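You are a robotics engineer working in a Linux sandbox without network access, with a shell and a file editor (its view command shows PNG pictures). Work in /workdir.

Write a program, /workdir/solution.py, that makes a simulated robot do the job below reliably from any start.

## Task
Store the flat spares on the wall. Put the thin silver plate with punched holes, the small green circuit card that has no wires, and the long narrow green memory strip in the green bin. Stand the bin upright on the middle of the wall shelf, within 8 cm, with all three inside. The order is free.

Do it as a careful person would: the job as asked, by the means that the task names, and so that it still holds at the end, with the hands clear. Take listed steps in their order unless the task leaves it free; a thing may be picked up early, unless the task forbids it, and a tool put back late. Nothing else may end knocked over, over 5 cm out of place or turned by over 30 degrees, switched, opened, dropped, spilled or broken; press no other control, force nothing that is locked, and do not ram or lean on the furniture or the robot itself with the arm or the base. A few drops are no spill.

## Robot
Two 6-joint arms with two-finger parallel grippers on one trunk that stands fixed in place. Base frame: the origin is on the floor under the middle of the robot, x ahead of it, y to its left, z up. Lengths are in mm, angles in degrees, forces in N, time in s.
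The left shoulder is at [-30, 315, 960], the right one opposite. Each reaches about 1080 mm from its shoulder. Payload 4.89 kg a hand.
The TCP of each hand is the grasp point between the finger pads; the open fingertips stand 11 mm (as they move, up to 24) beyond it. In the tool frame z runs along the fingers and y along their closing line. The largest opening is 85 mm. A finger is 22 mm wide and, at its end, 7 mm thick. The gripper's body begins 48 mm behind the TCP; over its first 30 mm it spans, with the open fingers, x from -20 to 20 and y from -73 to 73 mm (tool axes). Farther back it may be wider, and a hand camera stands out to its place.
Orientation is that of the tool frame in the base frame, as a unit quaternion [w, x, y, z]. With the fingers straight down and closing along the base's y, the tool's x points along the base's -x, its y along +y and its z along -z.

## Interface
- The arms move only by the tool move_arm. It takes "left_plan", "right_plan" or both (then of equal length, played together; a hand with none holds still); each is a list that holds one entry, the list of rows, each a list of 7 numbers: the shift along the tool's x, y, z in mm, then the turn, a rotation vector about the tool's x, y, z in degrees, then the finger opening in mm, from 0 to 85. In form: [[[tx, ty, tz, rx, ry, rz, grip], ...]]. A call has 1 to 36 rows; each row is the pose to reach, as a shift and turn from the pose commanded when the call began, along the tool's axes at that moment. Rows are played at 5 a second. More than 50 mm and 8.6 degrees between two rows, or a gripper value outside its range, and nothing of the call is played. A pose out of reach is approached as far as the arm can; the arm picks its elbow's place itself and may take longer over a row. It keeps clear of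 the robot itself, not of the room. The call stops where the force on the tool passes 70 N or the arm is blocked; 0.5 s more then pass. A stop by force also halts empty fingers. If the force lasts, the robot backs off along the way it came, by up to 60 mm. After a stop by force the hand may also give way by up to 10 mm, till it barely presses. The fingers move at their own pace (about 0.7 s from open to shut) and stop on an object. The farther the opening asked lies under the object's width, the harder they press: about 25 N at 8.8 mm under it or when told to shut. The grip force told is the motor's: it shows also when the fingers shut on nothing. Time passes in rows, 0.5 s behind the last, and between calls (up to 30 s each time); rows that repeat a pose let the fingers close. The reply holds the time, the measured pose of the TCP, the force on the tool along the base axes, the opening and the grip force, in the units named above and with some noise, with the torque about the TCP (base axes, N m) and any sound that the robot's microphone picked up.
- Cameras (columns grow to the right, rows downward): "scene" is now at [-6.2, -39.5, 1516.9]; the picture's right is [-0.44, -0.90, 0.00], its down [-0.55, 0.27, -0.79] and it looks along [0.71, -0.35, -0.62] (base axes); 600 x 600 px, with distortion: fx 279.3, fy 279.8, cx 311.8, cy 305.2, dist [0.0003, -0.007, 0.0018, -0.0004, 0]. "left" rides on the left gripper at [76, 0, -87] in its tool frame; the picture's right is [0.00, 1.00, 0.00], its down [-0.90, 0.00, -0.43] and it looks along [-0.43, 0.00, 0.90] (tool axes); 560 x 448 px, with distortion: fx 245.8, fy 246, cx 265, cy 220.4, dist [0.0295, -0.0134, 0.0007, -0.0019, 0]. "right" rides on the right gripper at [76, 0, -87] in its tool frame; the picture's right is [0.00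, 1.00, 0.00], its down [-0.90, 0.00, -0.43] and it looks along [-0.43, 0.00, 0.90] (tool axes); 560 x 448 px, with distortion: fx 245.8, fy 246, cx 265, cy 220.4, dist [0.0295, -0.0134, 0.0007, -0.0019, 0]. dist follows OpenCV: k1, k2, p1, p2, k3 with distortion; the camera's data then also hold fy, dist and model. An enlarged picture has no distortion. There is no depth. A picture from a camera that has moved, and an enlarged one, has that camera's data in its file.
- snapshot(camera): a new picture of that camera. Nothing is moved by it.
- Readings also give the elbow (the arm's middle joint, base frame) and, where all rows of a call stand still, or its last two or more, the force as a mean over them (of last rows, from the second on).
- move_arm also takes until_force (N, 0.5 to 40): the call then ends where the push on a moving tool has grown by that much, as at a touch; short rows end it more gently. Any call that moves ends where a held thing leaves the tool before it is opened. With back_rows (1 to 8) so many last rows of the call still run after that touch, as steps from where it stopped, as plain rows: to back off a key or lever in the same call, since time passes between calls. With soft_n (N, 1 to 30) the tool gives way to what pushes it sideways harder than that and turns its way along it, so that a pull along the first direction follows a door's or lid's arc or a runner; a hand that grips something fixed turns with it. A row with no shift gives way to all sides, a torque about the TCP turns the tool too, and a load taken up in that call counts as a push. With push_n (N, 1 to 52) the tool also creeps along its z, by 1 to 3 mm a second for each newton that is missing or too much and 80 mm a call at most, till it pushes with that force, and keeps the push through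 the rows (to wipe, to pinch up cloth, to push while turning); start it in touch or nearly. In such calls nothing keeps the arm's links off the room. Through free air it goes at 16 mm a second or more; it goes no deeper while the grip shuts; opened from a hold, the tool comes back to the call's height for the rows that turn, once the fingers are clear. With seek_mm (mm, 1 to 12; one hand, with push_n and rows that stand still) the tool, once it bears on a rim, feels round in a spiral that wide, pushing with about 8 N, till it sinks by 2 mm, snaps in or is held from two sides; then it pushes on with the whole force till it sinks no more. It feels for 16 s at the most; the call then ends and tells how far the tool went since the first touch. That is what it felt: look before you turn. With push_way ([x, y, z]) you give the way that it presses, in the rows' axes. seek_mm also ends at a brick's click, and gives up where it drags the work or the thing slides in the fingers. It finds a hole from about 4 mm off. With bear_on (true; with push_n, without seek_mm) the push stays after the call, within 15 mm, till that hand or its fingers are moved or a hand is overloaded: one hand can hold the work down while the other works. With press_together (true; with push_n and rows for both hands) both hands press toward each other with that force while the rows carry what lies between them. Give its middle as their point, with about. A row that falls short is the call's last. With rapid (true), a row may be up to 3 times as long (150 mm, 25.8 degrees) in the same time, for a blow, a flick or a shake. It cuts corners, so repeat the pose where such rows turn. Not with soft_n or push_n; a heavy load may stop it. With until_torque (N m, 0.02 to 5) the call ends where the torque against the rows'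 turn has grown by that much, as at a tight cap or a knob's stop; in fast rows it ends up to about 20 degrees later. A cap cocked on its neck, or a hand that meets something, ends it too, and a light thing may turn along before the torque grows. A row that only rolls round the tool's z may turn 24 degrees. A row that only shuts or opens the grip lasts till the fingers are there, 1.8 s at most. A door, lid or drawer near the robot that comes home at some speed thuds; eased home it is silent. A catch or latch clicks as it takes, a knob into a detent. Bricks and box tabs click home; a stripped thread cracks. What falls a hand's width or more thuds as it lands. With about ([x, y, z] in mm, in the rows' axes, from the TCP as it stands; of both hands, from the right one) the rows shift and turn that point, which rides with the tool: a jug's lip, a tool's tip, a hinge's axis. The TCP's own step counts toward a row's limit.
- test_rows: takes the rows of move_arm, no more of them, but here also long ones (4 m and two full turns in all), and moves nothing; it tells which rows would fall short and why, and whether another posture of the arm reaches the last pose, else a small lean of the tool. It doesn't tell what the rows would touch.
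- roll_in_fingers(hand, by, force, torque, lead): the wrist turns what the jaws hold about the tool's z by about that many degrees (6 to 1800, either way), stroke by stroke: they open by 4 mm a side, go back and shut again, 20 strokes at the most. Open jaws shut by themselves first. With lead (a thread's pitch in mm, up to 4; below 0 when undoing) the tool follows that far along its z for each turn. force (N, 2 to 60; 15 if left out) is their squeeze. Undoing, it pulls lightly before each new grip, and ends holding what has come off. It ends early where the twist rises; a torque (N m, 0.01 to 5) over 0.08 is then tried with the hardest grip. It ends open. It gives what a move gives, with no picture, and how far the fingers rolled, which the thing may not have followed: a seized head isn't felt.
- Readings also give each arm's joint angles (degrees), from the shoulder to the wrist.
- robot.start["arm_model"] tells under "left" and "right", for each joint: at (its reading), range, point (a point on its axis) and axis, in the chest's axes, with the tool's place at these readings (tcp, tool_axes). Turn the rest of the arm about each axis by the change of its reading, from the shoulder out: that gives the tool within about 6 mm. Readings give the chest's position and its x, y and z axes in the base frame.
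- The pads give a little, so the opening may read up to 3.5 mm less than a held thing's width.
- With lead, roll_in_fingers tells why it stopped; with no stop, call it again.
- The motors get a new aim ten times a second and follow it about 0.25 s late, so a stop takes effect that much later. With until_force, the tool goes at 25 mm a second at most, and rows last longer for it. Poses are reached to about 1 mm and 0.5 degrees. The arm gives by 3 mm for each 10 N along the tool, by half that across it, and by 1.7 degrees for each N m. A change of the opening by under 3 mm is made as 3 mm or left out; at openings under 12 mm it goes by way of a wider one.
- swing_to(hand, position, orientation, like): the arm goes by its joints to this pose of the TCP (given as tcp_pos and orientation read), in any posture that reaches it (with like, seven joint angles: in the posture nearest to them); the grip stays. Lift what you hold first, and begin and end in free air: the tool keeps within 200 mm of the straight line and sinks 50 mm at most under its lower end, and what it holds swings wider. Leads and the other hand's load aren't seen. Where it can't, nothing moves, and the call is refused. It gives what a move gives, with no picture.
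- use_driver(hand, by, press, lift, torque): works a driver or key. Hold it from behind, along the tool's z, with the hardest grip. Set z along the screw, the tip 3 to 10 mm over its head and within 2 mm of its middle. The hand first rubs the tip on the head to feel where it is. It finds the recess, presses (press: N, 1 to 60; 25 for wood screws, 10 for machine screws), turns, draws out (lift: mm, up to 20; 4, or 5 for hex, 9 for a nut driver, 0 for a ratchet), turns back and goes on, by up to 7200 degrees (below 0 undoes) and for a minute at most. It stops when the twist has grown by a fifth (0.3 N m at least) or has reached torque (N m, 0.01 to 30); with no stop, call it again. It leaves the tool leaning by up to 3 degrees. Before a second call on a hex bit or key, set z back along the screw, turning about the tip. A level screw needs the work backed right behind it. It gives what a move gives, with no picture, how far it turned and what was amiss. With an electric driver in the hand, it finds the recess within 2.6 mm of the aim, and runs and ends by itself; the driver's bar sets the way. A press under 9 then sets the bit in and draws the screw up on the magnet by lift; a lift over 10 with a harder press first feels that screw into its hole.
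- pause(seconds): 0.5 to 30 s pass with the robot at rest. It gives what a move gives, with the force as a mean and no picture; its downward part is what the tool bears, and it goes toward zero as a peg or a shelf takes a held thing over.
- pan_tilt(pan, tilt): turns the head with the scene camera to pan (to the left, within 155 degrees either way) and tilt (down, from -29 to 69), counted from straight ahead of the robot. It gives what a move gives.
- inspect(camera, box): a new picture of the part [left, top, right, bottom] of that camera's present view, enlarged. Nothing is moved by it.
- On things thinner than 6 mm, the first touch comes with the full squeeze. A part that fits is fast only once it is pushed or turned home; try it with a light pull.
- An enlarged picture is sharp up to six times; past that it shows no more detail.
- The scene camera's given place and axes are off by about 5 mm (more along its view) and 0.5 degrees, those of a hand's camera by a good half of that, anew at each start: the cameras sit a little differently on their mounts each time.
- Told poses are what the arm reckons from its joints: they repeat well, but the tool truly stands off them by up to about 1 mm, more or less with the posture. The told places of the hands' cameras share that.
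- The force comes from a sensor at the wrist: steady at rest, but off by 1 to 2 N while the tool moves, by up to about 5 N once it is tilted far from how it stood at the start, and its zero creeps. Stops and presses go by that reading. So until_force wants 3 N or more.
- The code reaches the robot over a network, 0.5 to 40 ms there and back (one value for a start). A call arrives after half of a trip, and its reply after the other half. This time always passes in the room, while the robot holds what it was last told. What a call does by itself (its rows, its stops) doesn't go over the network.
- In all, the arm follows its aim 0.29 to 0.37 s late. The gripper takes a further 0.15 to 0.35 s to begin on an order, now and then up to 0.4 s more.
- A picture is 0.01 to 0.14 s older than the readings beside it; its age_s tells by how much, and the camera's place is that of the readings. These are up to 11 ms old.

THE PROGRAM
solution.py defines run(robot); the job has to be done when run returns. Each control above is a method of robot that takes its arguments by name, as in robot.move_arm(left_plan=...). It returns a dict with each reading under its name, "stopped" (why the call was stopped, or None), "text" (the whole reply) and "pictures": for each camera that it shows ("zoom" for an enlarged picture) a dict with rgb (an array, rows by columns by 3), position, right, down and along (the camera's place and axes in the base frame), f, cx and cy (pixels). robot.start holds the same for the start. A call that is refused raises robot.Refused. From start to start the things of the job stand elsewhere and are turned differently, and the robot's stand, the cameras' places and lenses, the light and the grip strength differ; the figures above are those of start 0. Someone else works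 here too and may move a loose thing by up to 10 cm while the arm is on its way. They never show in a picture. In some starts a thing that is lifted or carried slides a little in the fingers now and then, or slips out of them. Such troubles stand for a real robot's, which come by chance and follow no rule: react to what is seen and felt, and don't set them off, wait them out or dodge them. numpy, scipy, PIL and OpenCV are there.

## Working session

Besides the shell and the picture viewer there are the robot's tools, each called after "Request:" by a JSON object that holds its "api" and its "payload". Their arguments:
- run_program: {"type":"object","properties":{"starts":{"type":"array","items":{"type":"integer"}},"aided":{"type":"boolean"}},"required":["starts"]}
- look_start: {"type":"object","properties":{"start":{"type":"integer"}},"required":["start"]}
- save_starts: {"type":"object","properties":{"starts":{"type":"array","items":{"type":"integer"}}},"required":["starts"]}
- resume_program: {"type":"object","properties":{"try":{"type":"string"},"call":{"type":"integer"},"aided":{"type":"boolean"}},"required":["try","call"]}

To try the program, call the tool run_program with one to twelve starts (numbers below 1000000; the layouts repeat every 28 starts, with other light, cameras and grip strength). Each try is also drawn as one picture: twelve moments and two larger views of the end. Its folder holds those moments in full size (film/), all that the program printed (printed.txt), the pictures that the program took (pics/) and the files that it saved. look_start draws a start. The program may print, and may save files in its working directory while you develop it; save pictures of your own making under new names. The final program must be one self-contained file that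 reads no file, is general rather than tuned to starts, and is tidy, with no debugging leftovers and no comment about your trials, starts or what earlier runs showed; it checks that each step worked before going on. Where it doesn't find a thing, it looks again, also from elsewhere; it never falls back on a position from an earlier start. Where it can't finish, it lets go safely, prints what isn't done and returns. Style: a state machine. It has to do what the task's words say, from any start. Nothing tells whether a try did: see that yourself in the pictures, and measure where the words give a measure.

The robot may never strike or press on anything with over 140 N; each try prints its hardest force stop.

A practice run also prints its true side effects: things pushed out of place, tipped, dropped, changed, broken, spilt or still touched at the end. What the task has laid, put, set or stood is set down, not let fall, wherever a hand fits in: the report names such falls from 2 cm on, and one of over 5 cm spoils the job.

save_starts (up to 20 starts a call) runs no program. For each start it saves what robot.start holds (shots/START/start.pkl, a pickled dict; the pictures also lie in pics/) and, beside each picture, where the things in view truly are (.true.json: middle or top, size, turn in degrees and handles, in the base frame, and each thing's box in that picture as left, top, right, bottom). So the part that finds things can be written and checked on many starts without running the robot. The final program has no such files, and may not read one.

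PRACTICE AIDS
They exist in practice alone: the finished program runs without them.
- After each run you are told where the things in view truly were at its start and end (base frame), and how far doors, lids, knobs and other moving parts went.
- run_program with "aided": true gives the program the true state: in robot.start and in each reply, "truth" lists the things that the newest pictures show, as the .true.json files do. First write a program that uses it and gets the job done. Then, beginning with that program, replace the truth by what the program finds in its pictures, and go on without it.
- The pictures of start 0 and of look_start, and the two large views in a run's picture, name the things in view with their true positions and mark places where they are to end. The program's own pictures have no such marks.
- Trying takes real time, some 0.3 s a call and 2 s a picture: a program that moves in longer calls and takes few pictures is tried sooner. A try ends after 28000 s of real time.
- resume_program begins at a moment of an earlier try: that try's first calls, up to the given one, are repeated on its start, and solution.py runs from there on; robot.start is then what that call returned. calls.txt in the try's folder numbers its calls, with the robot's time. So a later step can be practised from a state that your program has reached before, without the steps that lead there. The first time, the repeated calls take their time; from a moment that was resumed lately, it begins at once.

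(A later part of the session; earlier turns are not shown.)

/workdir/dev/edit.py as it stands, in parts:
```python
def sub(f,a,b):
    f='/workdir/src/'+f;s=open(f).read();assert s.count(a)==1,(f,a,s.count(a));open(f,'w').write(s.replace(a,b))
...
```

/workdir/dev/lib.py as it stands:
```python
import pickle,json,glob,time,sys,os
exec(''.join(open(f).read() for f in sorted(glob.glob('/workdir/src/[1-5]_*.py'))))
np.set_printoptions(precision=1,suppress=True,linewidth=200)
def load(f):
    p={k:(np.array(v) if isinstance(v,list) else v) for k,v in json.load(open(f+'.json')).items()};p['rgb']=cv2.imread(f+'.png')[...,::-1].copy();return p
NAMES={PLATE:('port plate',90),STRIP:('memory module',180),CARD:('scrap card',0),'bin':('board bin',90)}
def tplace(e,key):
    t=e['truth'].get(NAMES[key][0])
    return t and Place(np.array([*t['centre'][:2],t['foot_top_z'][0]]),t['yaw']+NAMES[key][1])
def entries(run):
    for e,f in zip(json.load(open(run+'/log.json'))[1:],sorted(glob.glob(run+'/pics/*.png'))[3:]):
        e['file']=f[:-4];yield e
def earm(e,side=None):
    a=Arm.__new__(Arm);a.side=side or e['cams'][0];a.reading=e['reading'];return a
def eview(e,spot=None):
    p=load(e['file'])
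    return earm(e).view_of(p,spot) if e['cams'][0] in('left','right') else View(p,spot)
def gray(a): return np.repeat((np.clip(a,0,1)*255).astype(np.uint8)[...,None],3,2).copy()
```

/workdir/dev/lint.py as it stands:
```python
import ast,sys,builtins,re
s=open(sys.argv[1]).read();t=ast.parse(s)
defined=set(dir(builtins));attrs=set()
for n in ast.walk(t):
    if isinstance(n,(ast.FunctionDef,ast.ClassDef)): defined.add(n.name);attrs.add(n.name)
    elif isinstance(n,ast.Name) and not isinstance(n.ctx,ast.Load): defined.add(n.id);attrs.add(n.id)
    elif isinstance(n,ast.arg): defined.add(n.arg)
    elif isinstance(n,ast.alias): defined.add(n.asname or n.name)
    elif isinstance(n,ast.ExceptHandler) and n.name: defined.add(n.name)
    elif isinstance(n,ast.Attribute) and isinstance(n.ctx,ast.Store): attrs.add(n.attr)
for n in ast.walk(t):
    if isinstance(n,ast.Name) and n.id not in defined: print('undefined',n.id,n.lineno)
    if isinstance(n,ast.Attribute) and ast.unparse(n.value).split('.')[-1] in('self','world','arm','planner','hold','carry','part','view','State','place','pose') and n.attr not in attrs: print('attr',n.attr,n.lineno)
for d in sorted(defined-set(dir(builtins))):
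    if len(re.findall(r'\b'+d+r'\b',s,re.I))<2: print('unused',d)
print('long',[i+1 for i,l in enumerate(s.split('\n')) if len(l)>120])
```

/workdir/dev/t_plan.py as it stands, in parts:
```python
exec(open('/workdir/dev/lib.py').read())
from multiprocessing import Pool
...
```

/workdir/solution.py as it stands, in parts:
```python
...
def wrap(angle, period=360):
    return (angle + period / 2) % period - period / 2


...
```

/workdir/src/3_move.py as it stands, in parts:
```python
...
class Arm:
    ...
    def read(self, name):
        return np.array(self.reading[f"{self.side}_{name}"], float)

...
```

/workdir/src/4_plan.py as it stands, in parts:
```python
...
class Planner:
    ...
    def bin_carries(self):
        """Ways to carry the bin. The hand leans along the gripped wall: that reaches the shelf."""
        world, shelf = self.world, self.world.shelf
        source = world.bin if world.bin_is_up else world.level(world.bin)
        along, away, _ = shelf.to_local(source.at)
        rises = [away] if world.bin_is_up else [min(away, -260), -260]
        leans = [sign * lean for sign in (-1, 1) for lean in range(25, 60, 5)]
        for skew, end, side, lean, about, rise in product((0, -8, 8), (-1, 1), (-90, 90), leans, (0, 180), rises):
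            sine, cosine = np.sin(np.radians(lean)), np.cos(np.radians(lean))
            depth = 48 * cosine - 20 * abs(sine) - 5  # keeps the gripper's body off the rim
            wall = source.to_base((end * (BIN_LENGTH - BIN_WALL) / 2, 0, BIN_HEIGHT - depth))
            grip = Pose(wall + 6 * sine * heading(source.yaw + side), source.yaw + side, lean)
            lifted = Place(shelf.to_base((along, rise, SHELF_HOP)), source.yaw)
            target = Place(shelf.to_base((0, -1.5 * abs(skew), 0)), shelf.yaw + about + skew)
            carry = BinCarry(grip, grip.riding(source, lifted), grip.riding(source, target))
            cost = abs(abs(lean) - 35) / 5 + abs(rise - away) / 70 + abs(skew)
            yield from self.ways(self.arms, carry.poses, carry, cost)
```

View /tmp/m1.png

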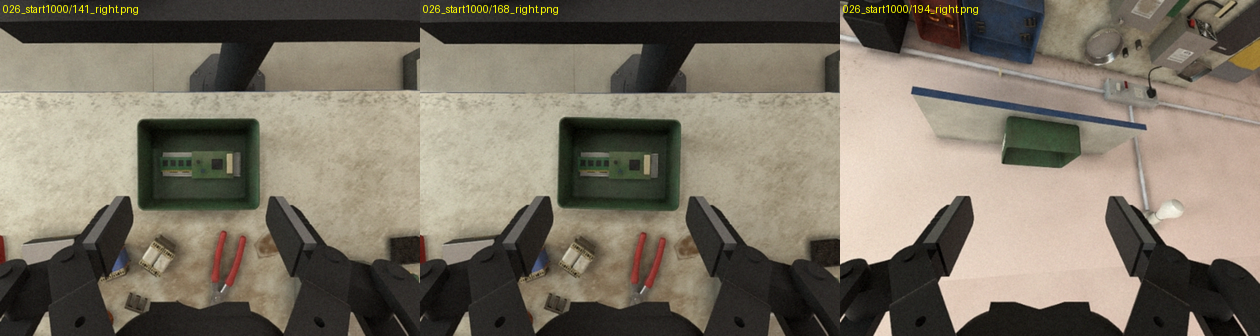

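Request:
{"api": "run_program", "payload": {"starts": [135,1003,2000,2001,2002,2003,2004,2005,2006,2007,2008,2009]}}

```text
start 135: the program ran to its end; ended at 337 s after 164 calls; force stops 0; side effects: none; picture: runs/027_start135/film.png
truly, at the start (base frame, mm): port plate middle [420.0, 236.0, 761.0], turned 17.0 degrees; board bin middle [430.0, -170.0, 802.0], turned 0.0 degrees; scrap card middle [318.0, -561.0, 766.0], turned -180.0 degrees; memory module middle [505.0, -476.0, 761.0], turned -104.0 degrees; parts shelf top [900.0, -180.0, 1198.0], turned -90.0 degrees
truly, at the end (base frame, mm): port plate middle [907.0, -179.0, 1203.0], turned 0.0 degrees; board bin middle [908.0, -182.0, 1240.0], turned 0.0 degrees; scrap card middle [910.0, -150.0, 1214.0], turned -89.0 degrees; memory module middle [909.0, -193.0, 1206.0], turned -91.0 degrees
truly, parts that move: supply rocker switch turns from -11 (shut) to 11 (open) degrees: -11 at the start, -11 to -11 on the way, -11 at the end; supply fan wheel turns from 0 (shut) to 360 (open) degrees: 0 at the start, 0 to 0 on the way, 0 at the end; scrap scale tare button slides from 0 (shut) to 2 (open) mm: -0 at the start, -0 to -0 on the way, -0 at the end
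The memory strip slipped out of the fingers.
Done: all three spares are in the bin on the shelf.
findS surv chooP measE apprP shifP apprP gripP carrP layP checP chooP measE apprP shifP apprP shifP apprP gripP carrP checP findP measE apprP shifP apprP gripP carrP layP checP chooP measE apprP shifP apprP gripP carrP layP checP chooP checC apprB gripB carrB stanB checB fini

start 1003: the program ran to its end; ended at 295 s after 135 calls; force stops 0; side effects: none; picture: runs/027_start1003/film.png
truly, at the start (base frame, mm): port plate middle [420.0, 236.0, 761.0], turned 18.0 degrees; board bin middle [430.0, -170.0, 802.0], turned 0.0 degrees; scrap card middle [318.0, -561.0, 766.0], turned -180.0 degrees; memory module middle [505.0, -476.0, 761.0], turned -104.0 degrees; parts shelf top [900.0, -180.0, 1198.0], turned -90.0 degrees
truly, at the end (base frame, mm): port plate middle [906.0, -176.0, 1203.0], turned -180.0 degrees; board bin middle [908.0, -179.0, 1240.0], turned 0.0 degrees; scrap card middle [907.0, -138.0, 1214.0], turned 91.0 degrees; memory module middle [909.0, -190.0, 1206.0], turned -90.0 degrees
truly, parts that move: supply rocker switch turns from -11 (shut) to 11 (open) degrees: -11 at the start, -11 to -11 on the way, -11 at the end; supply fan wheel turns from 0 (shut) to 360 (open) degrees: 0 at the start, 0 to 0 on the way, 0 at the end; scrap scale tare button slides from 0 (shut) to 2 (open) mm: -0 at the start, -0 to -0 on the way, -0 at the end
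Done: all three spares are in the bin on the shelf.
findS surv chooP measE apprP shifP apprP gripP carrP layP checP chooP measE apprP shifP apprP apprP shifP apprP gripP carrP layP checP chooP measE apprP shifP apprP gripP carrP layP checP chooP checC apprB gripB carrB stanB checB fini

start 2000: the program ran to its end; ended at 338 s after 161 calls; force stops 0; side effects: none; picture: runs/027_start2000/film.png
truly, at the start (base frame, mm): port plate middle [426.0, 232.0, 761.0], turned 40.0 degrees; board bin middle [380.0, -120.0, 802.0], turned 0.0 degrees; scrap card middle [419.0, -599.0, 766.0], turned -53.0 degrees; memory module middle [446.0, -430.0, 761.0], turned 97.0 degrees
truly, at the end (base frame, mm): port plate middle [855.0, -123.0, 1203.0], turned -2.0 degrees; board bin middle [853.0, -130.0, 1240.0], turned 0.0 degrees; memory module middle [854.0, -142.0, 1216.0], turned 92.0 degrees
truly, parts that move: supply rocker switch turns from -11 (shut) to 11 (open) degrees: -11 at the start, -11 to -11 on the way, -11 at the end; ctrl key slides from 0 (shut) to 4 (open) mm: -0 at the start, -0 to -0 on the way, -0 at the end; shift key slides from 0 (shut) to 4 (open) mm: -0 at the start, -0 to -0 on the way, -0 at the end; caps key slides from 0 (shut) to 4 (open) mm: -0 at the start, -0 to -0 on the way, -0 at the end; sys key slides from 0 (shut) to 4 (open) mm: -0 at the start, -0 to -0 on the way, -0 at the end; tab key slides from 0 (shut) to 4 (open) mm: -0 at the start, -0 to -0 on the way, -0 at the end; tick key slides from 0 (shut) to 4 (open) mm: -0 at the start, -0 to -0 on the way, -0 at the end; a key slides from 0 (shut) to 4 (open) mm: -0 at the start, -0 to -0 on the way, -0 at the end
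The memory strip lies where no hand gets at it; it is left for later.
Done: all three spares are in the bin on the shelf.
findS surv chooP measE apprP shifP apprP gripP apprP apprP shifP apprP gripP carrP layP checP chooP measE apprP findE apprP chooP measE apprP shifP apprP gripP carrP layP checP chooP measE apprP shifP apprP gripP carrP layP checP chooP checC apprB gripB carrB stanB checB fini

start 2001: the program ran to its end; ended at 360 s after 173 calls; force stops 0; side effects: none; picture: runs/027_start2001/film.png
truly, at the start (base frame, mm): port plate middle [349.0, 171.0, 761.0], turned -138.0 degrees; board bin middle [380.0, -120.0, 802.0], turned 0.0 degrees; scrap card middle [389.0, -461.0, 766.0], turned 56.0 degrees; memory module middle [277.0, -315.0, 761.0], turned -104.0 degrees; parts shelf top [850.0, -130.0, 1198.0], turned -90.0 degrees
truly, at the end (base frame, mm): port plate middle [848.0, -130.0, 1203.0], turned 1.0 degrees; board bin middle [848.0, -130.0, 1240.0], turned 0.0 degrees; scrap card middle [848.0, -98.0, 1211.0], turned -90.0 degrees; memory module middle [848.0, -143.0, 1216.0], turned -88.0 degrees
truly, parts that move: supply rocker switch turns from -11 (shut) to 11 (open) degrees: -11 at the start, -11 to -11 on the way, -11 at the end; esc key slides from 0 (shut) to 4 (open) mm: -0 at the start, -0 to -0 on the way, -0 at the end; ctrl key slides from 0 (shut) to 4 (open) mm: -0 at the start, -0 to -0 on the way, -0 at the end; shift key slides from 0 (shut) to 4 (open) mm: -0 at the start, -0 to -0 on the way, -0 at the end; caps key slides from 0 (shut) to 4 (open) mm: -0 at the start, -0 to -0 on the way, -0 at the end; sys key slides from 0 (shut) to 4 (open) mm: -0 at the start, -0 to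 -0 on the way, -0 at the end; tab key slides from 0 (shut) to 4 (open) mm: -0 at the start, -0 to -0 on the way, -0 at the end; tick key slides from 0 (shut) to 4 (open) mm: -0 at the start, -0 to -0 on the way, -0 at the end
The memory strip lies where no hand gets at it; it is left for later.
Done: all three spares are in the bin on the shelf.
findS surv chooP measE apprP shifP apprP gripP apprP apprP shifP apprP gripP carrP layP checP chooP measE apprP findE apprP chooP measE apprP shifP apprP shifP apprP gripP carrP layP checP chooP measE apprP shifP apprP gripP carrP layP checP chooP checC apprB gripB carrB stanB checB fini

start 2002: the program ran to its end; ended at 299 s after 141 calls; force stops 0; side effects: none; picture: runs/027_start2002/film.png
truly, at the start (base frame, mm): port plate middle [315.0, 266.0, 761.0], turned 87.0 degrees; board bin middle [380.0, -120.0, 802.0], turned 0.0 degrees; scrap card middle [316.0, -560.0, 766.0], turned -155.0 degrees; memory module middle [373.0, -382.0, 761.0], turned 1.0 degrees; parts shelf top [850.0, -130.0, 1198.0], turned -90.0 degrees
truly, at the end (base frame, mm): port plate middle [847.0, -127.0, 1203.0], turned 0.0 degrees; board bin middle [847.0, -133.0, 1240.0], turned 0.0 degrees; memory module middle [849.0, -145.0, 1206.0], turned 90.0 degrees
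truly, parts that move: supply rocker switch turns from -11 (shut) to 11 (open) degrees: -11 at the start, -11 to -11 on the way, -11 at the end; scrap scale tare button slides from 0 (shut) to 2 (open) mm: -0 at the start, -0 to -0 on the way, -0 at the end; supply fan wheel turns from 0 (shut) to 360 (open) degrees: 0 at the start, 0 to 0 on the way, 0 at the end; ctrl key slides from 0 (shut) to 4 (open) mm: -0 at the start, -0 to -0 on the way, -0 at the end; shift key slides from 0 (shut) to 4 (open) mm: -0 at the start, -0 to -0 on the way, -0 at the end; caps key slides from 0 (shut) to 4 (open) mm: -0 at the start, -0 to -0 on the way, -0 at the end; tab key slides from 0 (shut) to 4 (open) mm: -0 at the start, -0 to -0 on the way, -0 at the end; tick key slides from 0 (shut) to 4 (open) mm: -0 at the start, -0 to -0 on the way, -0 at the end
Done: all three spares are in the bin on the shelf.
findS surv chooP measE apprP shifP apprP gripP carrP layP checP chooP measE apprP findE apprP shifP apprP shifP apprP gripP carrP layP checP chooP measE apprP shifP apprP gripP carrP layP checP chooP checC apprB gripB carrB stanB checB fini

start 2003: the program ran to its end; ended at 320 s after 148 calls; force stops 0; side effects: none; picture: runs/027_start2003/film.png
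truly, at the start (base frame, mm): port plate middle [349.0, 222.0, 761.0], turned 129.0 degrees; board bin middle [380.0, -120.0, 802.0], turned 0.0 degrees; scrap card middle [386.0, -539.0, 766.0], turned -15.0 degrees; memory module middle [309.0, -260.0, 761.0], turned -3.0 degrees; parts shelf top [850.0, -130.0, 1198.0], turned -90.0 degrees
truly, at the end (base frame, mm): port plate middle [857.0, -125.0, 1203.0], turned 1.0 degrees; board bin middle [856.0, -128.0, 1240.0], turned 0.0 degrees; scrap card middle [859.0, -95.0, 1211.0], turned -88.0 degrees; memory module middle [859.0, -139.0, 1216.0], turned -87.0 degrees
truly, parts that move: supply rocker switch turns from -11 (shut) to 11 (open) degrees: -11 at the start, -11 to -11 on the way, -11 at the end; ctrl key slides from 0 (shut) to 4 (open) mm: -0 at the start, -0 to -0 on the way, -0 at the end; shift key slides from 0 (shut) to 4 (open) mm: -0 at the start, -0 to -0 on the way, -0 at the end; caps key slides from 0 (shut) to 4 (open) mm: -0 at the start, -0 to -0 on the way, -0 at the end; sys key slides from 0 (shut) to 4 (open) mm: -0 at the start, -0 to -0 on the way, -0 at the end; tab key slides from 0 (shut) to 4 (open) mm: -0 at the start, -0 to -0 on the way, -0 at the end; tick key slides from 0 (shut) to 4 (open) mm: -0 at the start, -0 to -0 on the way, -0 at the end; a key slides from 0 (shut) to 4 (open) mm: -0 at the start, -0 to -0 on the way, -0 at the end
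The memory strip lies where no hand gets at it; it is left for later.
Done: all three spares are in the bin on the shelf.
findS surv chooP measE apprP shifP apprP gripP carrP layP checP chooP measE apprP findE apprP chooP measE apprP shifP apprP gripP carrP layP checP chooP measE apprP slidP apprP shifP apprP gripP carrP layP checP chooP checC apprB gripB carrB stanB checB fini

start 2004: the program ran to its end; ended at 331 s after 154 calls; force stops 0; side effects: none; picture: runs/027_start2004/film.png
truly, at the start (base frame, mm): port plate middle [380.0, -19.0, 761.0], turned 156.0 degrees; board bin middle [380.0, -220.0, 802.0], turned 0.0 degrees; scrap card middle [273.0, -581.0, 766.0], turned 21.0 degrees; memory module middle [455.0, -475.0, 761.0], turned 123.0 degrees; parts shelf top [850.0, -230.0, 1198.0], turned -90.0 degrees
truly, at the end (base frame, mm): port plate middle [852.0, -230.0, 1203.0], turned 0.0 degrees; board bin middle [848.0, -232.0, 1240.0], turned 0.0 degrees; scrap card middle [850.0, -199.0, 1214.0], turned -91.0 degrees; memory module middle [849.0, -244.0, 1206.0], turned 91.0 degrees
truly, parts that move: supply rocker switch turns from -11 (shut) to 11 (open) degrees: -11 at the start, -11 to -11 on the way, -11 at the end; shift key slides from 0 (shut) to 4 (open) mm: -0 at the start, -0 to -0 on the way, -0 at the end; caps key slides from 0 (shut) to 4 (open) mm: -0 at the start, -0 to -0 on the way, -0 at the end; compact computer power key slides from 0 (shut) to 3 (open) mm: -0 at the start, -0 to -0 on the way, -0 at the end
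Done: all three spares are in the bin on the shelf.
findS surv chooP measE apprP shifP apprP apprP shifP apprP gripP carrP layP checP chooP measE apprP findE apprP shifP apprP gripP carrP layP checP chooP measE apprP shifP apprP shifP apprP gripP carrP layP checP chooP checC apprB gripB carrB stanB checB fini

start 2005: the program ran to its end; ended at 305 s after 145 calls; force stops 0; side effects: none; picture: runs/027_start2005/film.png
truly, at the start (base frame, mm): port plate middle [358.0, 176.0, 761.0], turned 31.0 degrees; board bin middle [430.0, -70.0, 802.0], turned 0.0 degrees; scrap card middle [344.0, -288.0, 766.0], turned -140.0 degrees; memory module middle [455.0, -345.0, 761.0], turned -85.0 degrees; parts shelf top [900.0, -80.0, 1198.0], turned -90.0 degrees
truly, at the end (base frame, mm): board bin middle [895.0, -87.0, 1240.0], turned 0.0 degrees; parts shelf top [900.0, -80.0, 1198.0], turned -90.0 degrees
truly, parts that move: tick key slides from 0 (shut) to 4 (open) mm: -0 at the start, -0 to -0 on the way, -0 at the end; ctrl key slides from 0 (shut) to 4 (open) mm: -0 at the start, -0 to -0 on the way, -0 at the end; shift key slides from 0 (shut) to 4 (open) mm: -0 at the start, -0 to -0 on the way, -0 at the end; caps key slides from 0 (shut) to 4 (open) mm: -0 at the start, -0 to -0 on the way, -0 at the end; sys key slides from 0 (shut) to 4 (open) mm: -0 at the start, -0 to -0 on the way, -0 at the end; tab key slides from 0 (shut) to 4 (open) mm: -0 at the start, -0 to -0 on the way, -0 at the end; compact computer power key slides from 0 (shut) to 3 (open) mm: -0 at the start, -0 to -0 on the way, -0 at the end; fan wheel turns from 0 (shut) to 360 (open) degrees: 0 at the start, 0 to 0 on the way, 0 at the end
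Done: all three spares are in the bin on the shelf.
findS surv chooP measE apprP shifP apprP gripP carrP layP checP chooP measE apprP findE apprP shifP apprP shifP apprP gripP carrP layP checP chooP measE apprP shifP apprP gripP carrP layP checP chooP checC apprB gripB carrB stanB checB fini

start 2006: the program ran to its end; ended at 384 s after 181 calls; force stops 0; side effects: none; picture: runs/027_start2006/film.png
truly, at the start (base frame, mm): port plate middle [331.0, 259.0, 761.0], turned 27.0 degrees; board bin middle [380.0, -120.0, 802.0], turned 0.0 degrees; scrap card middle [306.0, -525.0, 766.0], turned 63.0 degrees; memory module middle [288.0, -324.0, 761.0], turned -97.0 degrees; parts shelf top [850.0, -130.0, 1198.0], turned -90.0 degrees
truly, at the end (base frame, mm): port plate middle [848.0, -130.0, 1203.0], turned -180.0 degrees; board bin middle [847.0, -131.0, 1240.0], turned 0.0 degrees; scrap card middle [850.0, -98.0, 1211.0], turned -90.0 degrees; memory module middle [849.0, -142.0, 1216.0], turned -88.0 degrees
truly, parts that move: supply rocker switch turns from -11 (shut) to 11 (open) degrees: -11 at the start, -11 to -11 on the way, -11 at the end; scrap scale tare button slides from 0 (shut) to 2 (open) mm: -0 at the start, -0 to -0 on the way, -0 at the end; compact computer power key slides from 0 (shut) to 3 (open) mm: -0 at the start, -0 to -0 on the way, -0 at the end; ctrl key slides from 0 (shut) to 4 (open) mm: -0 at the start, -0 to -0 on the way, -0 at the end; caps key slides from 0 (shut) to 4 (open) mm: -0 at the start, -0 to -0 on the way, -0 at the end; shift key slides from 0 (shut) to 4 (open) mm: -0 at the start, -0 to -0 on the way, -0 at the end; tab key slides from 0 (shut) to 4 (open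) mm: -0 at the start, -0 to -0 on the way, -0 at the end; tick key slides from 0 (shut) to 4 (open) mm: -0 at the start, -0 to -0 on the way, -0 at the end
The memory strip lies where no hand gets at it; it is left for later.
The memory strip slipped out of the fingers.
Done: all three spares are in the bin on the shelf.
findS surv chooP measE apprP shifP apprP gripP carrP layP checP chooP measE apprP findE apprP chooP measE apprP shifP apprP shifP apprP shifP apprP gripP carrP layP checP chooP measE apprP shifP apprP gripP carrP findP measE apprP shifP apprP gripP carrP layP checP chooP checC apprB gripB carrB stanB checB fini

start 2007: the program ran to its end; ended at 268 s after 122 calls; force stops 0; side effects: none; picture: runs/027_start2007/film.png
truly, at the start (base frame, mm): port plate middle [476.0, 52.0, 761.0], turned 51.0 degrees; board bin middle [430.0, -170.0, 802.0], turned 0.0 degrees; scrap card middle [425.0, -594.0, 766.0], turned 163.0 degrees; memory module middle [359.0, -426.0, 761.0], turned -134.0 degrees; parts shelf top [900.0, -180.0, 1198.0], turned -90.0 degrees
truly, at the end (base frame, mm): port plate middle [898.0, -181.0, 1203.0], turned 0.0 degrees; board bin middle [901.0, -183.0, 1240.0], turned 1.0 degrees; memory module middle [902.0, -196.0, 1206.0], turned -89.0 degrees
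Done: all three spares are in the bin on the shelf.
findS surv chooP measE apprP shifP apprP gripP carrP layP checP chooP measE apprP shifP apprP gripP carrP layP checP chooP measE apprP shifP apprP gripP carrP layP checP chooP checC apprB gripB carrB stanB checB fini

start 2008: the program ran to its end; ended at 282 s after 130 calls; force stops 0; side effects: none; picture: runs/027_start2008/film.png
truly, at the start (base frame, mm): port plate middle [397.0, 229.0, 761.0], turned -77.0 degrees; board bin middle [430.0, -170.0, 802.0], turned 0.0 degrees; scrap card middle [498.0, -598.0, 766.0], turned -33.0 degrees; memory module middle [355.0, -410.0, 761.0], turned 149.0 degrees
truly, at the end (base frame, mm): port plate middle [891.0, -173.0, 1203.0], turned 179.0 degrees; board bin middle [891.0, -180.0, 1240.0], turned 0.0 degrees; scrap card middle [889.0, -150.0, 1214.0], turned -91.0 degrees; memory module middle [888.0, -192.0, 1206.0], turned 90.0 degrees
truly, parts that move: supply rocker switch turns from -11 (shut) to 11 (open) degrees: -11 at the start, -11 to -11 on the way, -11 at the end; scrap scale tare button slides from 0 (shut) to 2 (open) mm: -0 at the start, -0 to -0 on the way, -0 at the end; ctrl key slides from 0 (shut) to 4 (open) mm: -0 at the start, -0 to -0 on the way, -0 at the end; compact computer power key slides from 0 (shut) to 3 (open) mm: -0 at the start, -0 to -0 on the way, -0 at the end; shift key slides from 0 (shut) to 4 (open) mm: -0 at the start, -0 to -0 on the way, -0 at the end
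Done: all three spares are in the bin on the shelf.
findS surv chooP measE apprP shifP apprP gripP carrP layP checP chooP measE apprP findE apprP shifP apprP gripP carrP layP checP chooP measE apprP shifP apprP gripP carrP layP checP chooP checC apprB gripB carrB stanB checB fini

start 2009: the program ran to its end; ended at 286 s after 128 calls; force stops 0; side effects: none; picture: runs/027_start2009/film.png
truly, at the start (base frame, mm): port plate middle [410.0, 215.0, 761.0], turned -130.0 degrees; board bin middle [430.0, -170.0, 802.0], turned 0.0 degrees; scrap card middle [352.0, -502.0, 766.0], turned 34.0 degrees; memory module middle [493.0, -524.0, 761.0], turned 62.0 degrees; parts shelf top [900.0, -180.0, 1198.0], turned -90.0 degrees
truly, at the end (base frame, mm): port plate middle [899.0, -174.0, 1203.0], turned -179.0 degrees; board bin middle [901.0, -180.0, 1240.0], turned 0.0 degrees; scrap card middle [900.0, -149.0, 1214.0], turned -91.0 degrees; memory module middle [902.0, -193.0, 1206.0], turned 89.0 degrees
truly, parts that move: supply rocker switch turns from -11 (shut) to 11 (open) degrees: -11 at the start, -11 to -11 on the way, -11 at the end; scrap scale tare button slides from 0 (shut) to 2 (open) mm: -0 at the start, -0 to -0 on the way, -0 at the end; compact computer power key slides from 0 (shut) to 3 (open) mm: -0 at the start, -0 to -0 on the way, -0 at the end
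Done: all three spares are in the bin on the shelf.
findS surv chooP measE apprP shifP apprP gripP carrP layP checP chooP measE apprP findE apprP shifP apprP gripP carrP layP checP chooP measE apprP shifP apprP gripP carrP layP checP chooP checC apprB gripB carrB stanB checB fini
```

Request:
{"api": "run_program", "payload": {"starts": [2010,2011,2012,2013,2014,2015,2016,2017,2018,2019,2020,2021]}}

```text
start 2010: the program ran to its end; ended at 293 s after 129 calls; force stops 0; side effects: none; picture: runs/028_start2010/film.png
truly, at the start (base frame, mm): port plate middle [363.0, 217.0, 761.0], turned 46.0 degrees; board bin middle [380.0, -120.0, 802.0], turned 0.0 degrees; scrap card middle [295.0, -557.0, 766.0], turned 68.0 degrees; memory module middle [345.0, -386.0, 761.0], turned 146.0 degrees; parts shelf top [850.0, -130.0, 1198.0], turned -90.0 degrees
truly, at the end (base frame, mm): port plate middle [848.0, -130.0, 1203.0], turned 1.0 degrees; board bin middle [847.0, -134.0, 1240.0], turned 0.0 degrees; memory module middle [848.0, -148.0, 1206.0], turned 90.0 degrees
truly, parts that move: supply rocker switch turns from -11 (shut) to 11 (open) degrees: -11 at the start, -11 to -11 on the way, -11 at the end; ctrl key slides from 0 (shut) to 4 (open) mm: -0 at the start, -0 to -0 on the way, -0 at the end; shift key slides from 0 (shut) to 4 (open) mm: -0 at the start, -0 to -0 on the way, -0 at the end; caps key slides from 0 (shut) to 4 (open) mm: -0 at the start, -0 to -0 on the way, -0 at the end; tab key slides from 0 (shut) to 4 (open) mm: -0 at the start, -0 to -0 on the way, -0 at the end; tick key slides from 0 (shut) to 4 (open) mm: -0 at the start, -0 to -0 on the way, -0 at the end; compact computer power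 key slides from 0 (shut) to 3 (open) mm: -0 at the start, -0 to -0 on the way, -0 at the end
The circuit card slipped out of the fingers.
Done: all three spares are in the bin on the shelf.
findS surv chooP measE apprP shifP apprP gripP carrP layP checP chooP measE apprP findE apprP shifP apprP gripP carrP layP checP chooP measE apprP shifP apprP gripP carrP layP checP chooP checC apprB gripB carrB stanB checB fini

start 2011: the program ran to its end; ended at 280 s after 126 calls; force stops 0; side effects: none; picture: runs/028_start2011/film.png
truly, at the start (base frame, mm): port plate middle [420.0, 236.0, 761.0], turned 18.0 degrees; board bin middle [430.0, -170.0, 802.0], turned 0.0 degrees; scrap card middle [318.0, -561.0, 766.0], turned -180.0 degrees; memory module middle [505.0, -476.0, 761.0], turned -104.0 degrees; parts shelf top [900.0, -180.0, 1198.0], turned -90.0 degrees
truly, at the end (base frame, mm): port plate middle [896.0, -180.0, 1203.0], turned 179.0 degrees; board bin middle [896.0, -182.0, 1240.0], turned 0.0 degrees; scrap card middle [895.0, -140.0, 1214.0], turned 90.0 degrees; memory module middle [895.0, -190.0, 1206.0], turned 90.0 degrees
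truly, parts that move: supply rocker switch turns from -11 (shut) to 11 (open) degrees: -11 at the start, -11 to -11 on the way, -11 at the end; scrap scale tare button slides from 0 (shut) to 2 (open) mm: -0 at the start, -0 to -0 on the way, -0 at the end; supply fan wheel turns from 0 (shut) to 360 (open) degrees: 0 at the start, 0 to 0 on the way, 0 at the end
Done: all three spares are in the bin on the shelf.
findS surv chooP measE apprP shifP apprP gripP carrP layP checP chooP measE apprP shifP apprP gripP carrP layP checP chooP measE apprP shifP apprP gripP carrP layP checP chooP checC apprB gripB carrB stanB checB fini

start 2012: the program ran to its end; ended at 343 s after 160 calls; force stops 0; side effects: none; picture: runs/028_start2012/film.png
truly, at the start (base frame, mm): port plate middle [775.0, -86.0, 761.0], turned -120.0 degrees; board bin middle [608.0, -353.0, 802.0], turned -45.0 degrees; scrap card middle [453.0, -471.0, 766.0], turned -109.0 degrees; memory module middle [380.0, -414.0, 761.0], turned -137.0 degrees; parts shelf top [934.0, -693.0, 1198.0], turned -135.0 degrees
truly, at the end (base frame, mm): port plate middle [932.0, -690.0, 1203.0], turned 136.0 degrees; board bin middle [926.0, -696.0, 1240.0], turned -44.0 degrees; scrap card middle [948.0, -675.0, 1214.0], turned -134.0 degrees; memory module middle [916.0, -707.0, 1206.0], turned -134.0 degrees; parts shelf top [934.0, -693.0, 1198.0], turned -135.0 degrees
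truly, parts that move: ctrl key slides from 0 (shut) to 4 (open) mm: -0 at the start, -0 to -0 on the way, -0 at the end; shift key slides from 0 (shut) to 4 (open) mm: -0 at the start, -0 to -0 on the way, -0 at the end; caps key slides from 0 (shut) to 4 (open) mm: -0 at the start, -0 to -0 on the way, -0 at the end; tab key slides from 0 (shut) to 4 (open) mm: -0 at the start, -0 to -0 on the way, -0 at the end; sys key slides from 0 (shut) to 4 (open) mm: -0 at the start, -0 to -0 on the way, -0 at the end; tick key slides from 0 (shut) to 4 (open) mm: -0 at the start, -0 to -0 on the way, -0 at the end; compact computer power key slides from 0 (shut) to 3 (open) mm: -0 at the start, -0 to -0 on the way, -0 at the end
Done: all three spares are in the bin on the shelf.
findS surv chooP measE apprP shifP apprP gripP carrP layP checP chooP measE apprP findE apprP shifP apprP shifP apprP gripP carrP layP checP chooP measE apprP apprP shifP apprP shifP apprP gripP carrP layP checP chooP checC apprB gripB carrB stanB checB fini

start 2013: the program ran to its end; ended at 390 s after 184 calls; force stops 0; side effects: none; picture: runs/028_start2013/film.png
truly, at the start (base frame, mm): port plate middle [469.0, 72.0, 761.0], turned -123.0 degrees; board bin middle [380.0, -120.0, 802.0], turned 0.0 degrees; scrap card middle [456.0, -327.0, 766.0], turned 169.0 degrees; memory module middle [296.0, -319.0, 761.0], turned 112.0 degrees; parts shelf top [850.0, -130.0, 1198.0], turned -90.0 degrees
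truly, at the end (base frame, mm): port plate middle [848.0, -123.0, 1203.0], turned -180.0 degrees; board bin middle [851.0, -129.0, 1240.0], turned 0.0 degrees; scrap card middle [852.0, -96.0, 1214.0], turned -91.0 degrees; memory module middle [852.0, -141.0, 1206.0], turned 89.0 degrees
truly, parts that move: compact computer power key slides from 0 (shut) to 3 (open) mm: -0 at the start, -0 to -0 on the way, -0 at the end; ctrl key slides from 0 (shut) to 4 (open) mm: -0 at the start, -0 to -0 on the way, -0 at the end; tick key slides from 0 (shut) to 4 (open) mm: -0 at the start, -0 to -0 on the way, -0 at the end; caps key slides from 0 (shut) to 4 (open) mm: -0 at the start, -0 to -0 on the way, -0 at the end; tab key slides from 0 (shut) to 4 (open) mm: -0 at the start, -0 to -0 on the way, -0 at the end; shift key slides from 0 (shut) to 4 (open) mm: -0 at the start, -0 to -0 on the way, -0 at the end; esc key slides from 0 (shut) to 4 (open) mm: -0 at the start, -0 to -0 on the way, -0 at the end
The silver plate slipped out of the fingers.
Done: all three spares are in the bin on the shelf.
findS surv chooP measE apprP shifP apprP gripP carrP checP findP measE apprP shifP apprP gripP carrP layP checP chooP measE apprP findE apprP shifP apprP shifP apprP gripP carrP layP checP chooP measE apprP shifP apprP shifP apprP gripP carrP layP checP chooP checC apprB gripB carrB stanB checB fini

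start 2014: the program ran to its end; ended at 280 s after 130 calls; force stops 0; side effects: none; picture: runs/028_start2014/film.png
truly, at the start (base frame, mm): port plate middle [340.0, 212.0, 761.0], turned 61.0 degrees; board bin middle [380.0, -120.0, 802.0], turned 0.0 degrees; scrap card middle [451.0, -463.0, 766.0], turned -14.0 degrees; memory module middle [352.0, -343.0, 761.0], turned 172.0 degrees; parts shelf top [850.0, -130.0, 1198.0], turned -90.0 degrees
truly, at the end (base frame, mm): port plate middle [854.0, -126.0, 1203.0], turned 179.0 degrees; board bin middle [854.0, -127.0, 1240.0], turned 1.0 degrees; scrap card middle [854.0, -95.0, 1214.0], turned -91.0 degrees; memory module middle [855.0, -141.0, 1206.0], turned 90.0 degrees
truly, parts that move: supply rocker switch turns from -11 (shut) to 11 (open) degrees: -11 at the start, -11 to -11 on the way, -11 at the end; compact computer power key slides from 0 (shut) to 3 (open) mm: -0 at the start, -0 to -0 on the way, -0 at the end
Done: all three spares are in the bin on the shelf.
findS surv chooP measE apprP shifP apprP gripP carrP layP checP chooP measE apprP findE apprP shifP apprP gripP carrP layP checP chooP measE apprP shifP apprP gripP carrP layP checP chooP checC apprB gripB carrB stanB checB fini

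start 2015: the program ran to its end; ended at 344 s after 159 calls; force stops 0; side effects: none; picture: runs/028_start2015/film.png
truly, at the start (base frame, mm): port plate middle [423.0, 122.0, 761.0], turned 80.0 degrees; board bin middle [380.0, -120.0, 802.0], turned 0.0 degrees; scrap card middle [428.0, -467.0, 766.0], turned 154.0 degrees; memory module middle [362.0, -360.0, 761.0], turned -54.0 degrees; parts shelf top [850.0, -130.0, 1198.0], turned -90.0 degrees
truly, at the end (base frame, mm): port plate middle [844.0, -138.0, 1203.0], turned 0.0 degrees; board bin middle [843.0, -137.0, 1240.0], turned 0.0 degrees; scrap card middle [846.0, -177.0, 1211.0], turned -90.0 degrees; memory module middle [846.0, -124.0, 1214.0], turned -90.0 degrees; parts shelf top [850.0, -130.0, 1198.0], turned -90.0 degrees
truly, parts that move: supply rocker switch turns from -11 (shut) to 11 (open) degrees: -11 at the start, -11 to -11 on the way, -11 at the end; ctrl key slides from 0 (shut) to 4 (open) mm: -0 at the start, -0 to -0 on the way, -0 at the end; compact computer power key slides from 0 (shut) to 3 (open) mm: -0 at the start, -0 to -0 on the way, -0 at the end
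The memory strip lies where no hand gets at it; it is left for later.
Done: all three spares are in the bin on the shelf.
findS surv chooP measE apprP shifP apprP gripP apprP apprP shifP apprP gripP carrP layP checP chooP measE apprP findE apprP chooP measE apprP shifP apprP gripP carrP layP checP chooP measE apprP shifP apprP gripP carrP layP checP chooP checC apprB gripB carrB stanB checB fini

start 2016: the program ran to its end; ended at 302 s after 137 calls; force stops 0; side effects: none; picture: runs/028_start2016/film.png
truly, at the start (base frame, mm): port plate middle [827.0, -63.0, 761.0], turned -88.0 degrees; board bin middle [608.0, -353.0, 802.0], turned -45.0 degrees; scrap card middle [275.0, -555.0, 766.0], turned -130.0 degrees; memory module middle [376.0, -738.0, 761.0], turned 41.0 degrees; parts shelf top [934.0, -693.0, 1198.0], turned -135.0 degrees
truly, at the end (base frame, mm): port plate middle [949.0, -695.0, 1203.0], turned 134.0 degrees; board bin middle [946.0, -693.0, 1240.0], turned -46.0 degrees; scrap card middle [925.0, -717.0, 1214.0], turned 42.0 degrees; memory module middle [959.0, -687.0, 1206.0], turned 44.0 degrees; parts shelf top [934.0, -693.0, 1198.0], turned -135.0 degrees
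truly, parts that move: supply rocker switch turns from -11 (shut) to 11 (open) degrees: -11 at the start, -11 to -11 on the way, -11 at the end; supply fan wheel turns from 0 (shut) to 360 (open) degrees: 0 at the start, 0 to 0 on the way, 0 at the end
Done: all three spares are in the bin on the shelf.
findS surv chooP measE apprP shifP apprP gripP carrP layP checP chooP measE apprP shifP apprP shifP apprP gripP carrP layP checP chooP measE apprP shifP apprP gripP carrP layP checP chooP checC apprB gripB carrB stanB checB fini

start 2017: the program ran to its end; ended at 283 s after 132 calls; force stops 0; side effects: none; picture: runs/028_start2017/film.png
truly, at the start (base frame, mm): port plate middle [401.0, 150.0, 761.0], turned -86.0 degrees; board bin middle [430.0, -170.0, 802.0], turned 0.0 degrees; scrap card middle [334.0, -469.0, 766.0], turned -7.0 degrees; memory module middle [323.0, -369.0, 761.0], turned 143.0 degrees; parts shelf top [900.0, -180.0, 1198.0], turned -90.0 degrees
truly, at the end (base frame, mm): port plate middle [902.0, -185.0, 1203.0], turned 0.0 degrees; board bin middle [904.0, -185.0, 1240.0], turned 0.0 degrees; scrap card middle [912.0, -151.0, 1213.0], turned -88.0 degrees; memory module middle [902.0, -194.0, 1206.0], turned 92.0 degrees
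truly, parts that move: supply rocker switch turns from -11 (shut) to 11 (open) degrees: -11 at the start, -11 to -11 on the way, -11 at the end; ctrl key slides from 0 (shut) to 4 (open) mm: -0 at the start, -0 to -0 on the way, -0 at the end; shift key slides from 0 (shut) to 4 (open) mm: -0 at the start, -0 to -0 on the way, -0 at the end; caps key slides from 0 (shut) to 4 (open) mm: -0 at the start, -0 to -0 on the way, -0 at the end; sys key slides from 0 (shut) to 4 (open) mm: -0 at the start, -0 to -0 on the way, -0 at the end; tab key slides from 0 (shut) to 4 (open) mm: -0 at the start, -0 to -0 on the way, -0 at the end; tick key slides from 0 (shut) to 4 (open) mm: -0 at the start, -0 to -0 on the way, -0 at the end; a key slides from 0 (shut) to 4 (open) mm: -0 at the start, -0 to -0 on the way, -0 at the end
Done: all three spares are in the bin on the shelf.
findS surv chooP measE apprP shifP apprP gripP carrP layP checP chooP measE apprP shifP apprP gripP carrP layP checP chooP measE apprP findE apprP shifP apprP gripP carrP layP checP chooP checC apprB gripB carrB stanB checB fini

start 2018: the program ran to its end; ended at 273 s after 127 calls; force stops 0; side effects: none; picture: runs/028_start2018/film.png
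truly, at the start (base frame, mm): port plate middle [406.0, 2.0, 761.0], turned -120.0 degrees; board bin middle [380.0, -220.0, 802.0], turned 0.0 degrees; scrap card middle [454.0, -533.0, 766.0], turned -139.0 degrees; memory module middle [406.0, -666.0, 761.0], turned -13.0 degrees; parts shelf top [850.0, -230.0, 1198.0], turned -90.0 degrees
truly, at the end (base frame, mm): port plate middle [851.0, -228.0, 1203.0], turned -180.0 degrees; board bin middle [852.0, -231.0, 1240.0], turned 0.0 degrees; scrap card middle [854.0, -198.0, 1214.0], turned -90.0 degrees; memory module middle [854.0, -240.0, 1206.0], turned -89.0 degrees; parts shelf top [850.0, -230.0, 1198.0], turned -90.0 degrees
truly, parts that move: supply rocker switch turns from -11 (shut) to 11 (open) degrees: -11 at the start, -11 to -11 on the way, -11 at the end; ctrl key slides from 0 (shut) to 4 (open) mm: -0 at the start, -0 to -0 on the way, -0 at the end; shift key slides from 0 (shut) to 4 (open) mm: -0 at the start, -0 to -0 on the way, -0 at the end; caps key slides from 0 (shut) to 4 (open) mm: -0 at the start, -0 to -0 on the way, -0 at the end; tab key slides from 0 (shut) to 4 (open) mm: -0 at the start, -0 to -0 on the way, -0 at the end; tick key slides from 0 (shut) to 4 (open) mm: -0 at the start, -0 to -0 on the way, -0 at the end; esc key slides from 0 (shut) to 4 (open) mm: -0 at the start, -0 to -0 on the way, -0 at the end; sys key slides from 0 (shut) to 4 (open) mm: -0 at the start, -0 to -0 on the way, -0 at the end
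Done: all three spares are in the bin on the shelf.
findS surv chooP measE apprP shifP apprP gripP carrP layP checP chooP measE apprP findE apprP shifP apprP gripP carrP layP checP chooP measE apprP shifP apprP gripP carrP layP checP chooP checC apprB gripB carrB stanB checB fini

start 2019: the program ran to its end; ended at 289 s after 135 calls; force stops 0; side effects: none; picture: runs/028_start2019/film.png
truly, at the start (base frame, mm): port plate middle [522.0, 85.0, 761.0], turned 160.0 degrees; board bin middle [430.0, -170.0, 802.0], turned 0.0 degrees; scrap card middle [506.0, -331.0, 766.0], turned 158.0 degrees; memory module middle [412.0, -454.0, 761.0], turned 16.0 degrees; parts shelf top [900.0, -180.0, 1198.0], turned -90.0 degrees
truly, at the end (base frame, mm): port plate middle [895.0, -182.0, 1203.0], turned -1.0 degrees; board bin middle [896.0, -184.0, 1240.0], turned 0.0 degrees; scrap card middle [898.0, -146.0, 1214.0], turned 89.0 degrees; memory module middle [895.0, -197.0, 1206.0], turned 90.0 degrees
truly, parts that move: supply rocker switch turns from -11 (shut) to 11 (open) degrees: -11 at the start, -11 to -11 on the way, -11 at the end
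Done: all three spares are in the bin on the shelf.
findS surv chooP measE apprP shifP apprP gripP carrP layP checP chooP measE apprP shifP apprP apprP shifP apprP gripP carrP layP checP chooP measE apprP shifP apprP gripP carrP layP checP chooP checC apprB gripB carrB stanB checB fini

start 2020: the program ran to its end; ended at 293 s after 134 calls; force stops 0; side effects: none; picture: runs/028_start2020/film.png
truly, at the start (base frame, mm): port plate middle [423.0, 99.0, 761.0], turned 33.0 degrees; board bin middle [430.0, -170.0, 802.0], turned 0.0 degrees; scrap card middle [391.0, -616.0, 766.0], turned 93.0 degrees; memory module middle [379.0, -505.0, 761.0], turned 37.0 degrees; parts shelf top [900.0, -180.0, 1198.0], turned -90.0 degrees
truly, at the end (base frame, mm): port plate middle [908.0, -173.0, 1203.0], turned -1.0 degrees; board bin middle [911.0, -178.0, 1240.0], turned 180.0 degrees; scrap card middle [907.0, -144.0, 1214.0], turned -91.0 degrees; memory module middle [906.0, -191.0, 1206.0], turned 90.0 degrees
truly, parts that move: supply rocker switch turns from -11 (shut) to 11 (open) degrees: -11 at the start, -11 to -11 on the way, -11 at the end
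Done: all three spares are in the bin on the shelf.
findS surv chooP measE apprP shifP apprP apprP shifP apprP gripP carrP layP checP chooP measE apprP shifP apprP gripP carrP layP checP chooP measE apprP shifP apprP gripP carrP layP checP chooP checC apprB gripB carrB stanB checB fini

start 2021: the program ran to its end; ended at 300 s after 144 calls; force stops 0; side effects: none; picture: runs/028_start2021/film.png
truly, at the start (base frame, mm): port plate middle [375.0, 209.0, 761.0], turned 153.0 degrees; board bin middle [430.0, -170.0, 802.0], turned 0.0 degrees; scrap card middle [357.0, -352.0, 766.0], turned -141.0 degrees; memory module middle [335.0, -494.0, 761.0], turned -1.0 degrees; parts shelf top [900.0, -180.0, 1198.0], turned -90.0 degrees
truly, at the end (base frame, mm): port plate middle [895.0, -176.0, 1203.0], turned 1.0 degrees; board bin middle [894.0, -181.0, 1240.0], turned 0.0 degrees; scrap card middle [895.0, -149.0, 1214.0], turned -90.0 degrees; memory module middle [896.0, -194.0, 1206.0], turned 91.0 degrees
truly, parts that move: supply rocker switch turns from -11 (shut) to 11 (open) degrees: -11 at the start, -11 to -11 on the way, -11 at the end; scrap scale tare button slides from 0 (shut) to 2 (open) mm: -0 at the start, -0 to -0 on the way, -0 at the end; esc key slides from 0 (shut) to 4 (open) mm: -0 at the start, -0 to -0 on the way, -0 at the end; ctrl key slides from 0 (shut) to 4 (open) mm: -0 at the start, -0 to -0 on the way, -0 at the end; shift key slides from 0 (shut) to 4 (open) mm: -0 at the start, -0 to -0 on the way, -0 at the end; caps key slides from 0 (shut) to 4 (open) mm: -0 at the start, -0 to -0 on the way, -0 at the end; sys key slides from 0 (shut) to 4 (open) mm: -0 at the start, -0 to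 -0 on the way, -0 at the end; tab key slides from 0 (shut) to 4 (open) mm: -0 at the start, -0 to -0 on the way, -0 at the end
Done: all three spares are in the bin on the shelf.
findS surv chooP measE apprP shifP apprP gripP carrP layP checP chooP measE apprP findE apprP shifP apprP apprP shifP apprP gripP carrP layP checP chooP measE apprP shifP apprP gripP carrP layP checP chooP checC apprB gripB carrB stanB checB fini
```

```bash
cd /workdir && grep -n "slipped" -B8 -A8 runs/028_start2010/trace.txt | cut -c1-170; cat > dev/ends.py <<'EOF'
exec(open('/workdir/dev/lib.py').read())
# last top view of the bin before the carry, per run (works without the trace): third-last picture
T=[]
for run in sorted(sum((glob.glob(f'/workdir/runs/{g}*') for g in sys.argv[1:]),[])):
    fs=sorted(glob.glob(run+'/pics/*.png'))
    for f in fs[::-1]:
        p=load(f[:-4])
        if p['along'][2]<-0.99:
            im=cv2.imread(f);cx,cy=int(p['cx']),int(p['cy'])
            im=cv2.resize(im[cy-65:cy+65,cx-90:cx+90],None,fx=1.4,fy=1.4,interpolation=cv2.INTER_CUBIC)
            im=(255*(im/255)**0.7).astype(np.uint8)
            cv2.putText(im,run.split('start')[1],(4,14),0,0.5,(0,255,255),1);T.append(im);break
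T+=[T[0]*0]*(-len(T)%4)
cv2.imwrite('/tmp/ends.png',np.vstack([np.hstack(T[i:i+4]) for i in range(0,len(T),4)]))
EOF
python3 dev/ends.py 025_start126 025_start132 027_start2000 027_start2002 027_start2005 027_start2007 028_start2010 028_start2020
```

```text
159-== carry_part circuit card cpu 21
160-     102 t234.0 r n16 [421.3, -603.2, 953.4] F[0.5, 0.0, -1.0] w55.1/21.7
161-     104 t237.6 r n14 [380.7, -120.9, 955.6] F[0.8, -0.5, 0.0] w55.1/21.5
162-     105 snapshot #19
163-    fit_bin  [381.1, -122.1, 759.6] yaw 89.6 score 0.97
164-== lay_part circuit card cpu 21
165-     106 t238.8 r n2 [380.9, -118.6, 955.3] F[0.4, -0.6, -0.7] w55.1/21.1
166-     107 t246.0 r n24 [380.7, -117.5, 793.7] F[0.4, -0.5, 0.2] w47.9/0.1 stopped in row 11 (right hand): the held thing left the tool; the commanded
167:!! The circuit card slipped out of the fingers.
168-== check_part circuit card cpu 21
169-     109 t248.2 r n7 [380.2, -117.8, 919.9] F[0.6, -0.4, -1.1] w47.9/0.0
170-     110 t251.5 r n13 [413.5, -121.6, 959.3] F[-0.8, -0.5, 0.6] w85.1/0.2
171-     111 snapshot #20
172-    fit_bin  [379.1, -121.5, 759.6] yaw 90.0 score 0.97
173-    find circuit card [385.3, -89.5, 765.6] yaw 273.3 score 0.72
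174-    fit circuit card [386.0, -92.4, 784.8] yaw 273.4 score 0.77
175-== choose_part circuit card cpu 21
```

View /tmp/ends.png

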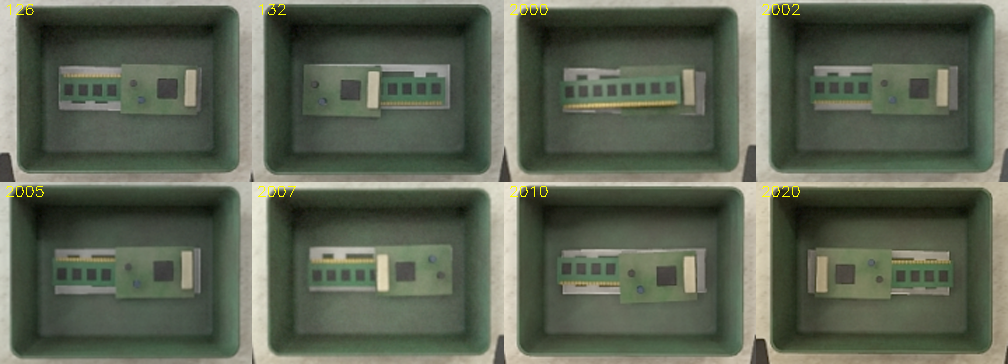

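```bash
cd /workdir && cat > /tmp/e6.py <<'EOF'
exec(open('/workdir/dev/edit.py').read())
sub('4_plan.py','''            cost = abs(abs(lean) - 35) / 5 + abs(rise - away) / 70 + abs(skew)
''','''            cost = abs(abs(lean) - 35) / 5 + abs(rise - away) / 70 + abs(skew) + abs(wrap(target.yaw - source.yaw)) / 40
''')
EOF
python3 /tmp/e6.py; ./build.sh final; python3 dev/lint.py solution.py; ./build.sh
```

```text
1634 solution.py
long []
1699 solution.py
```

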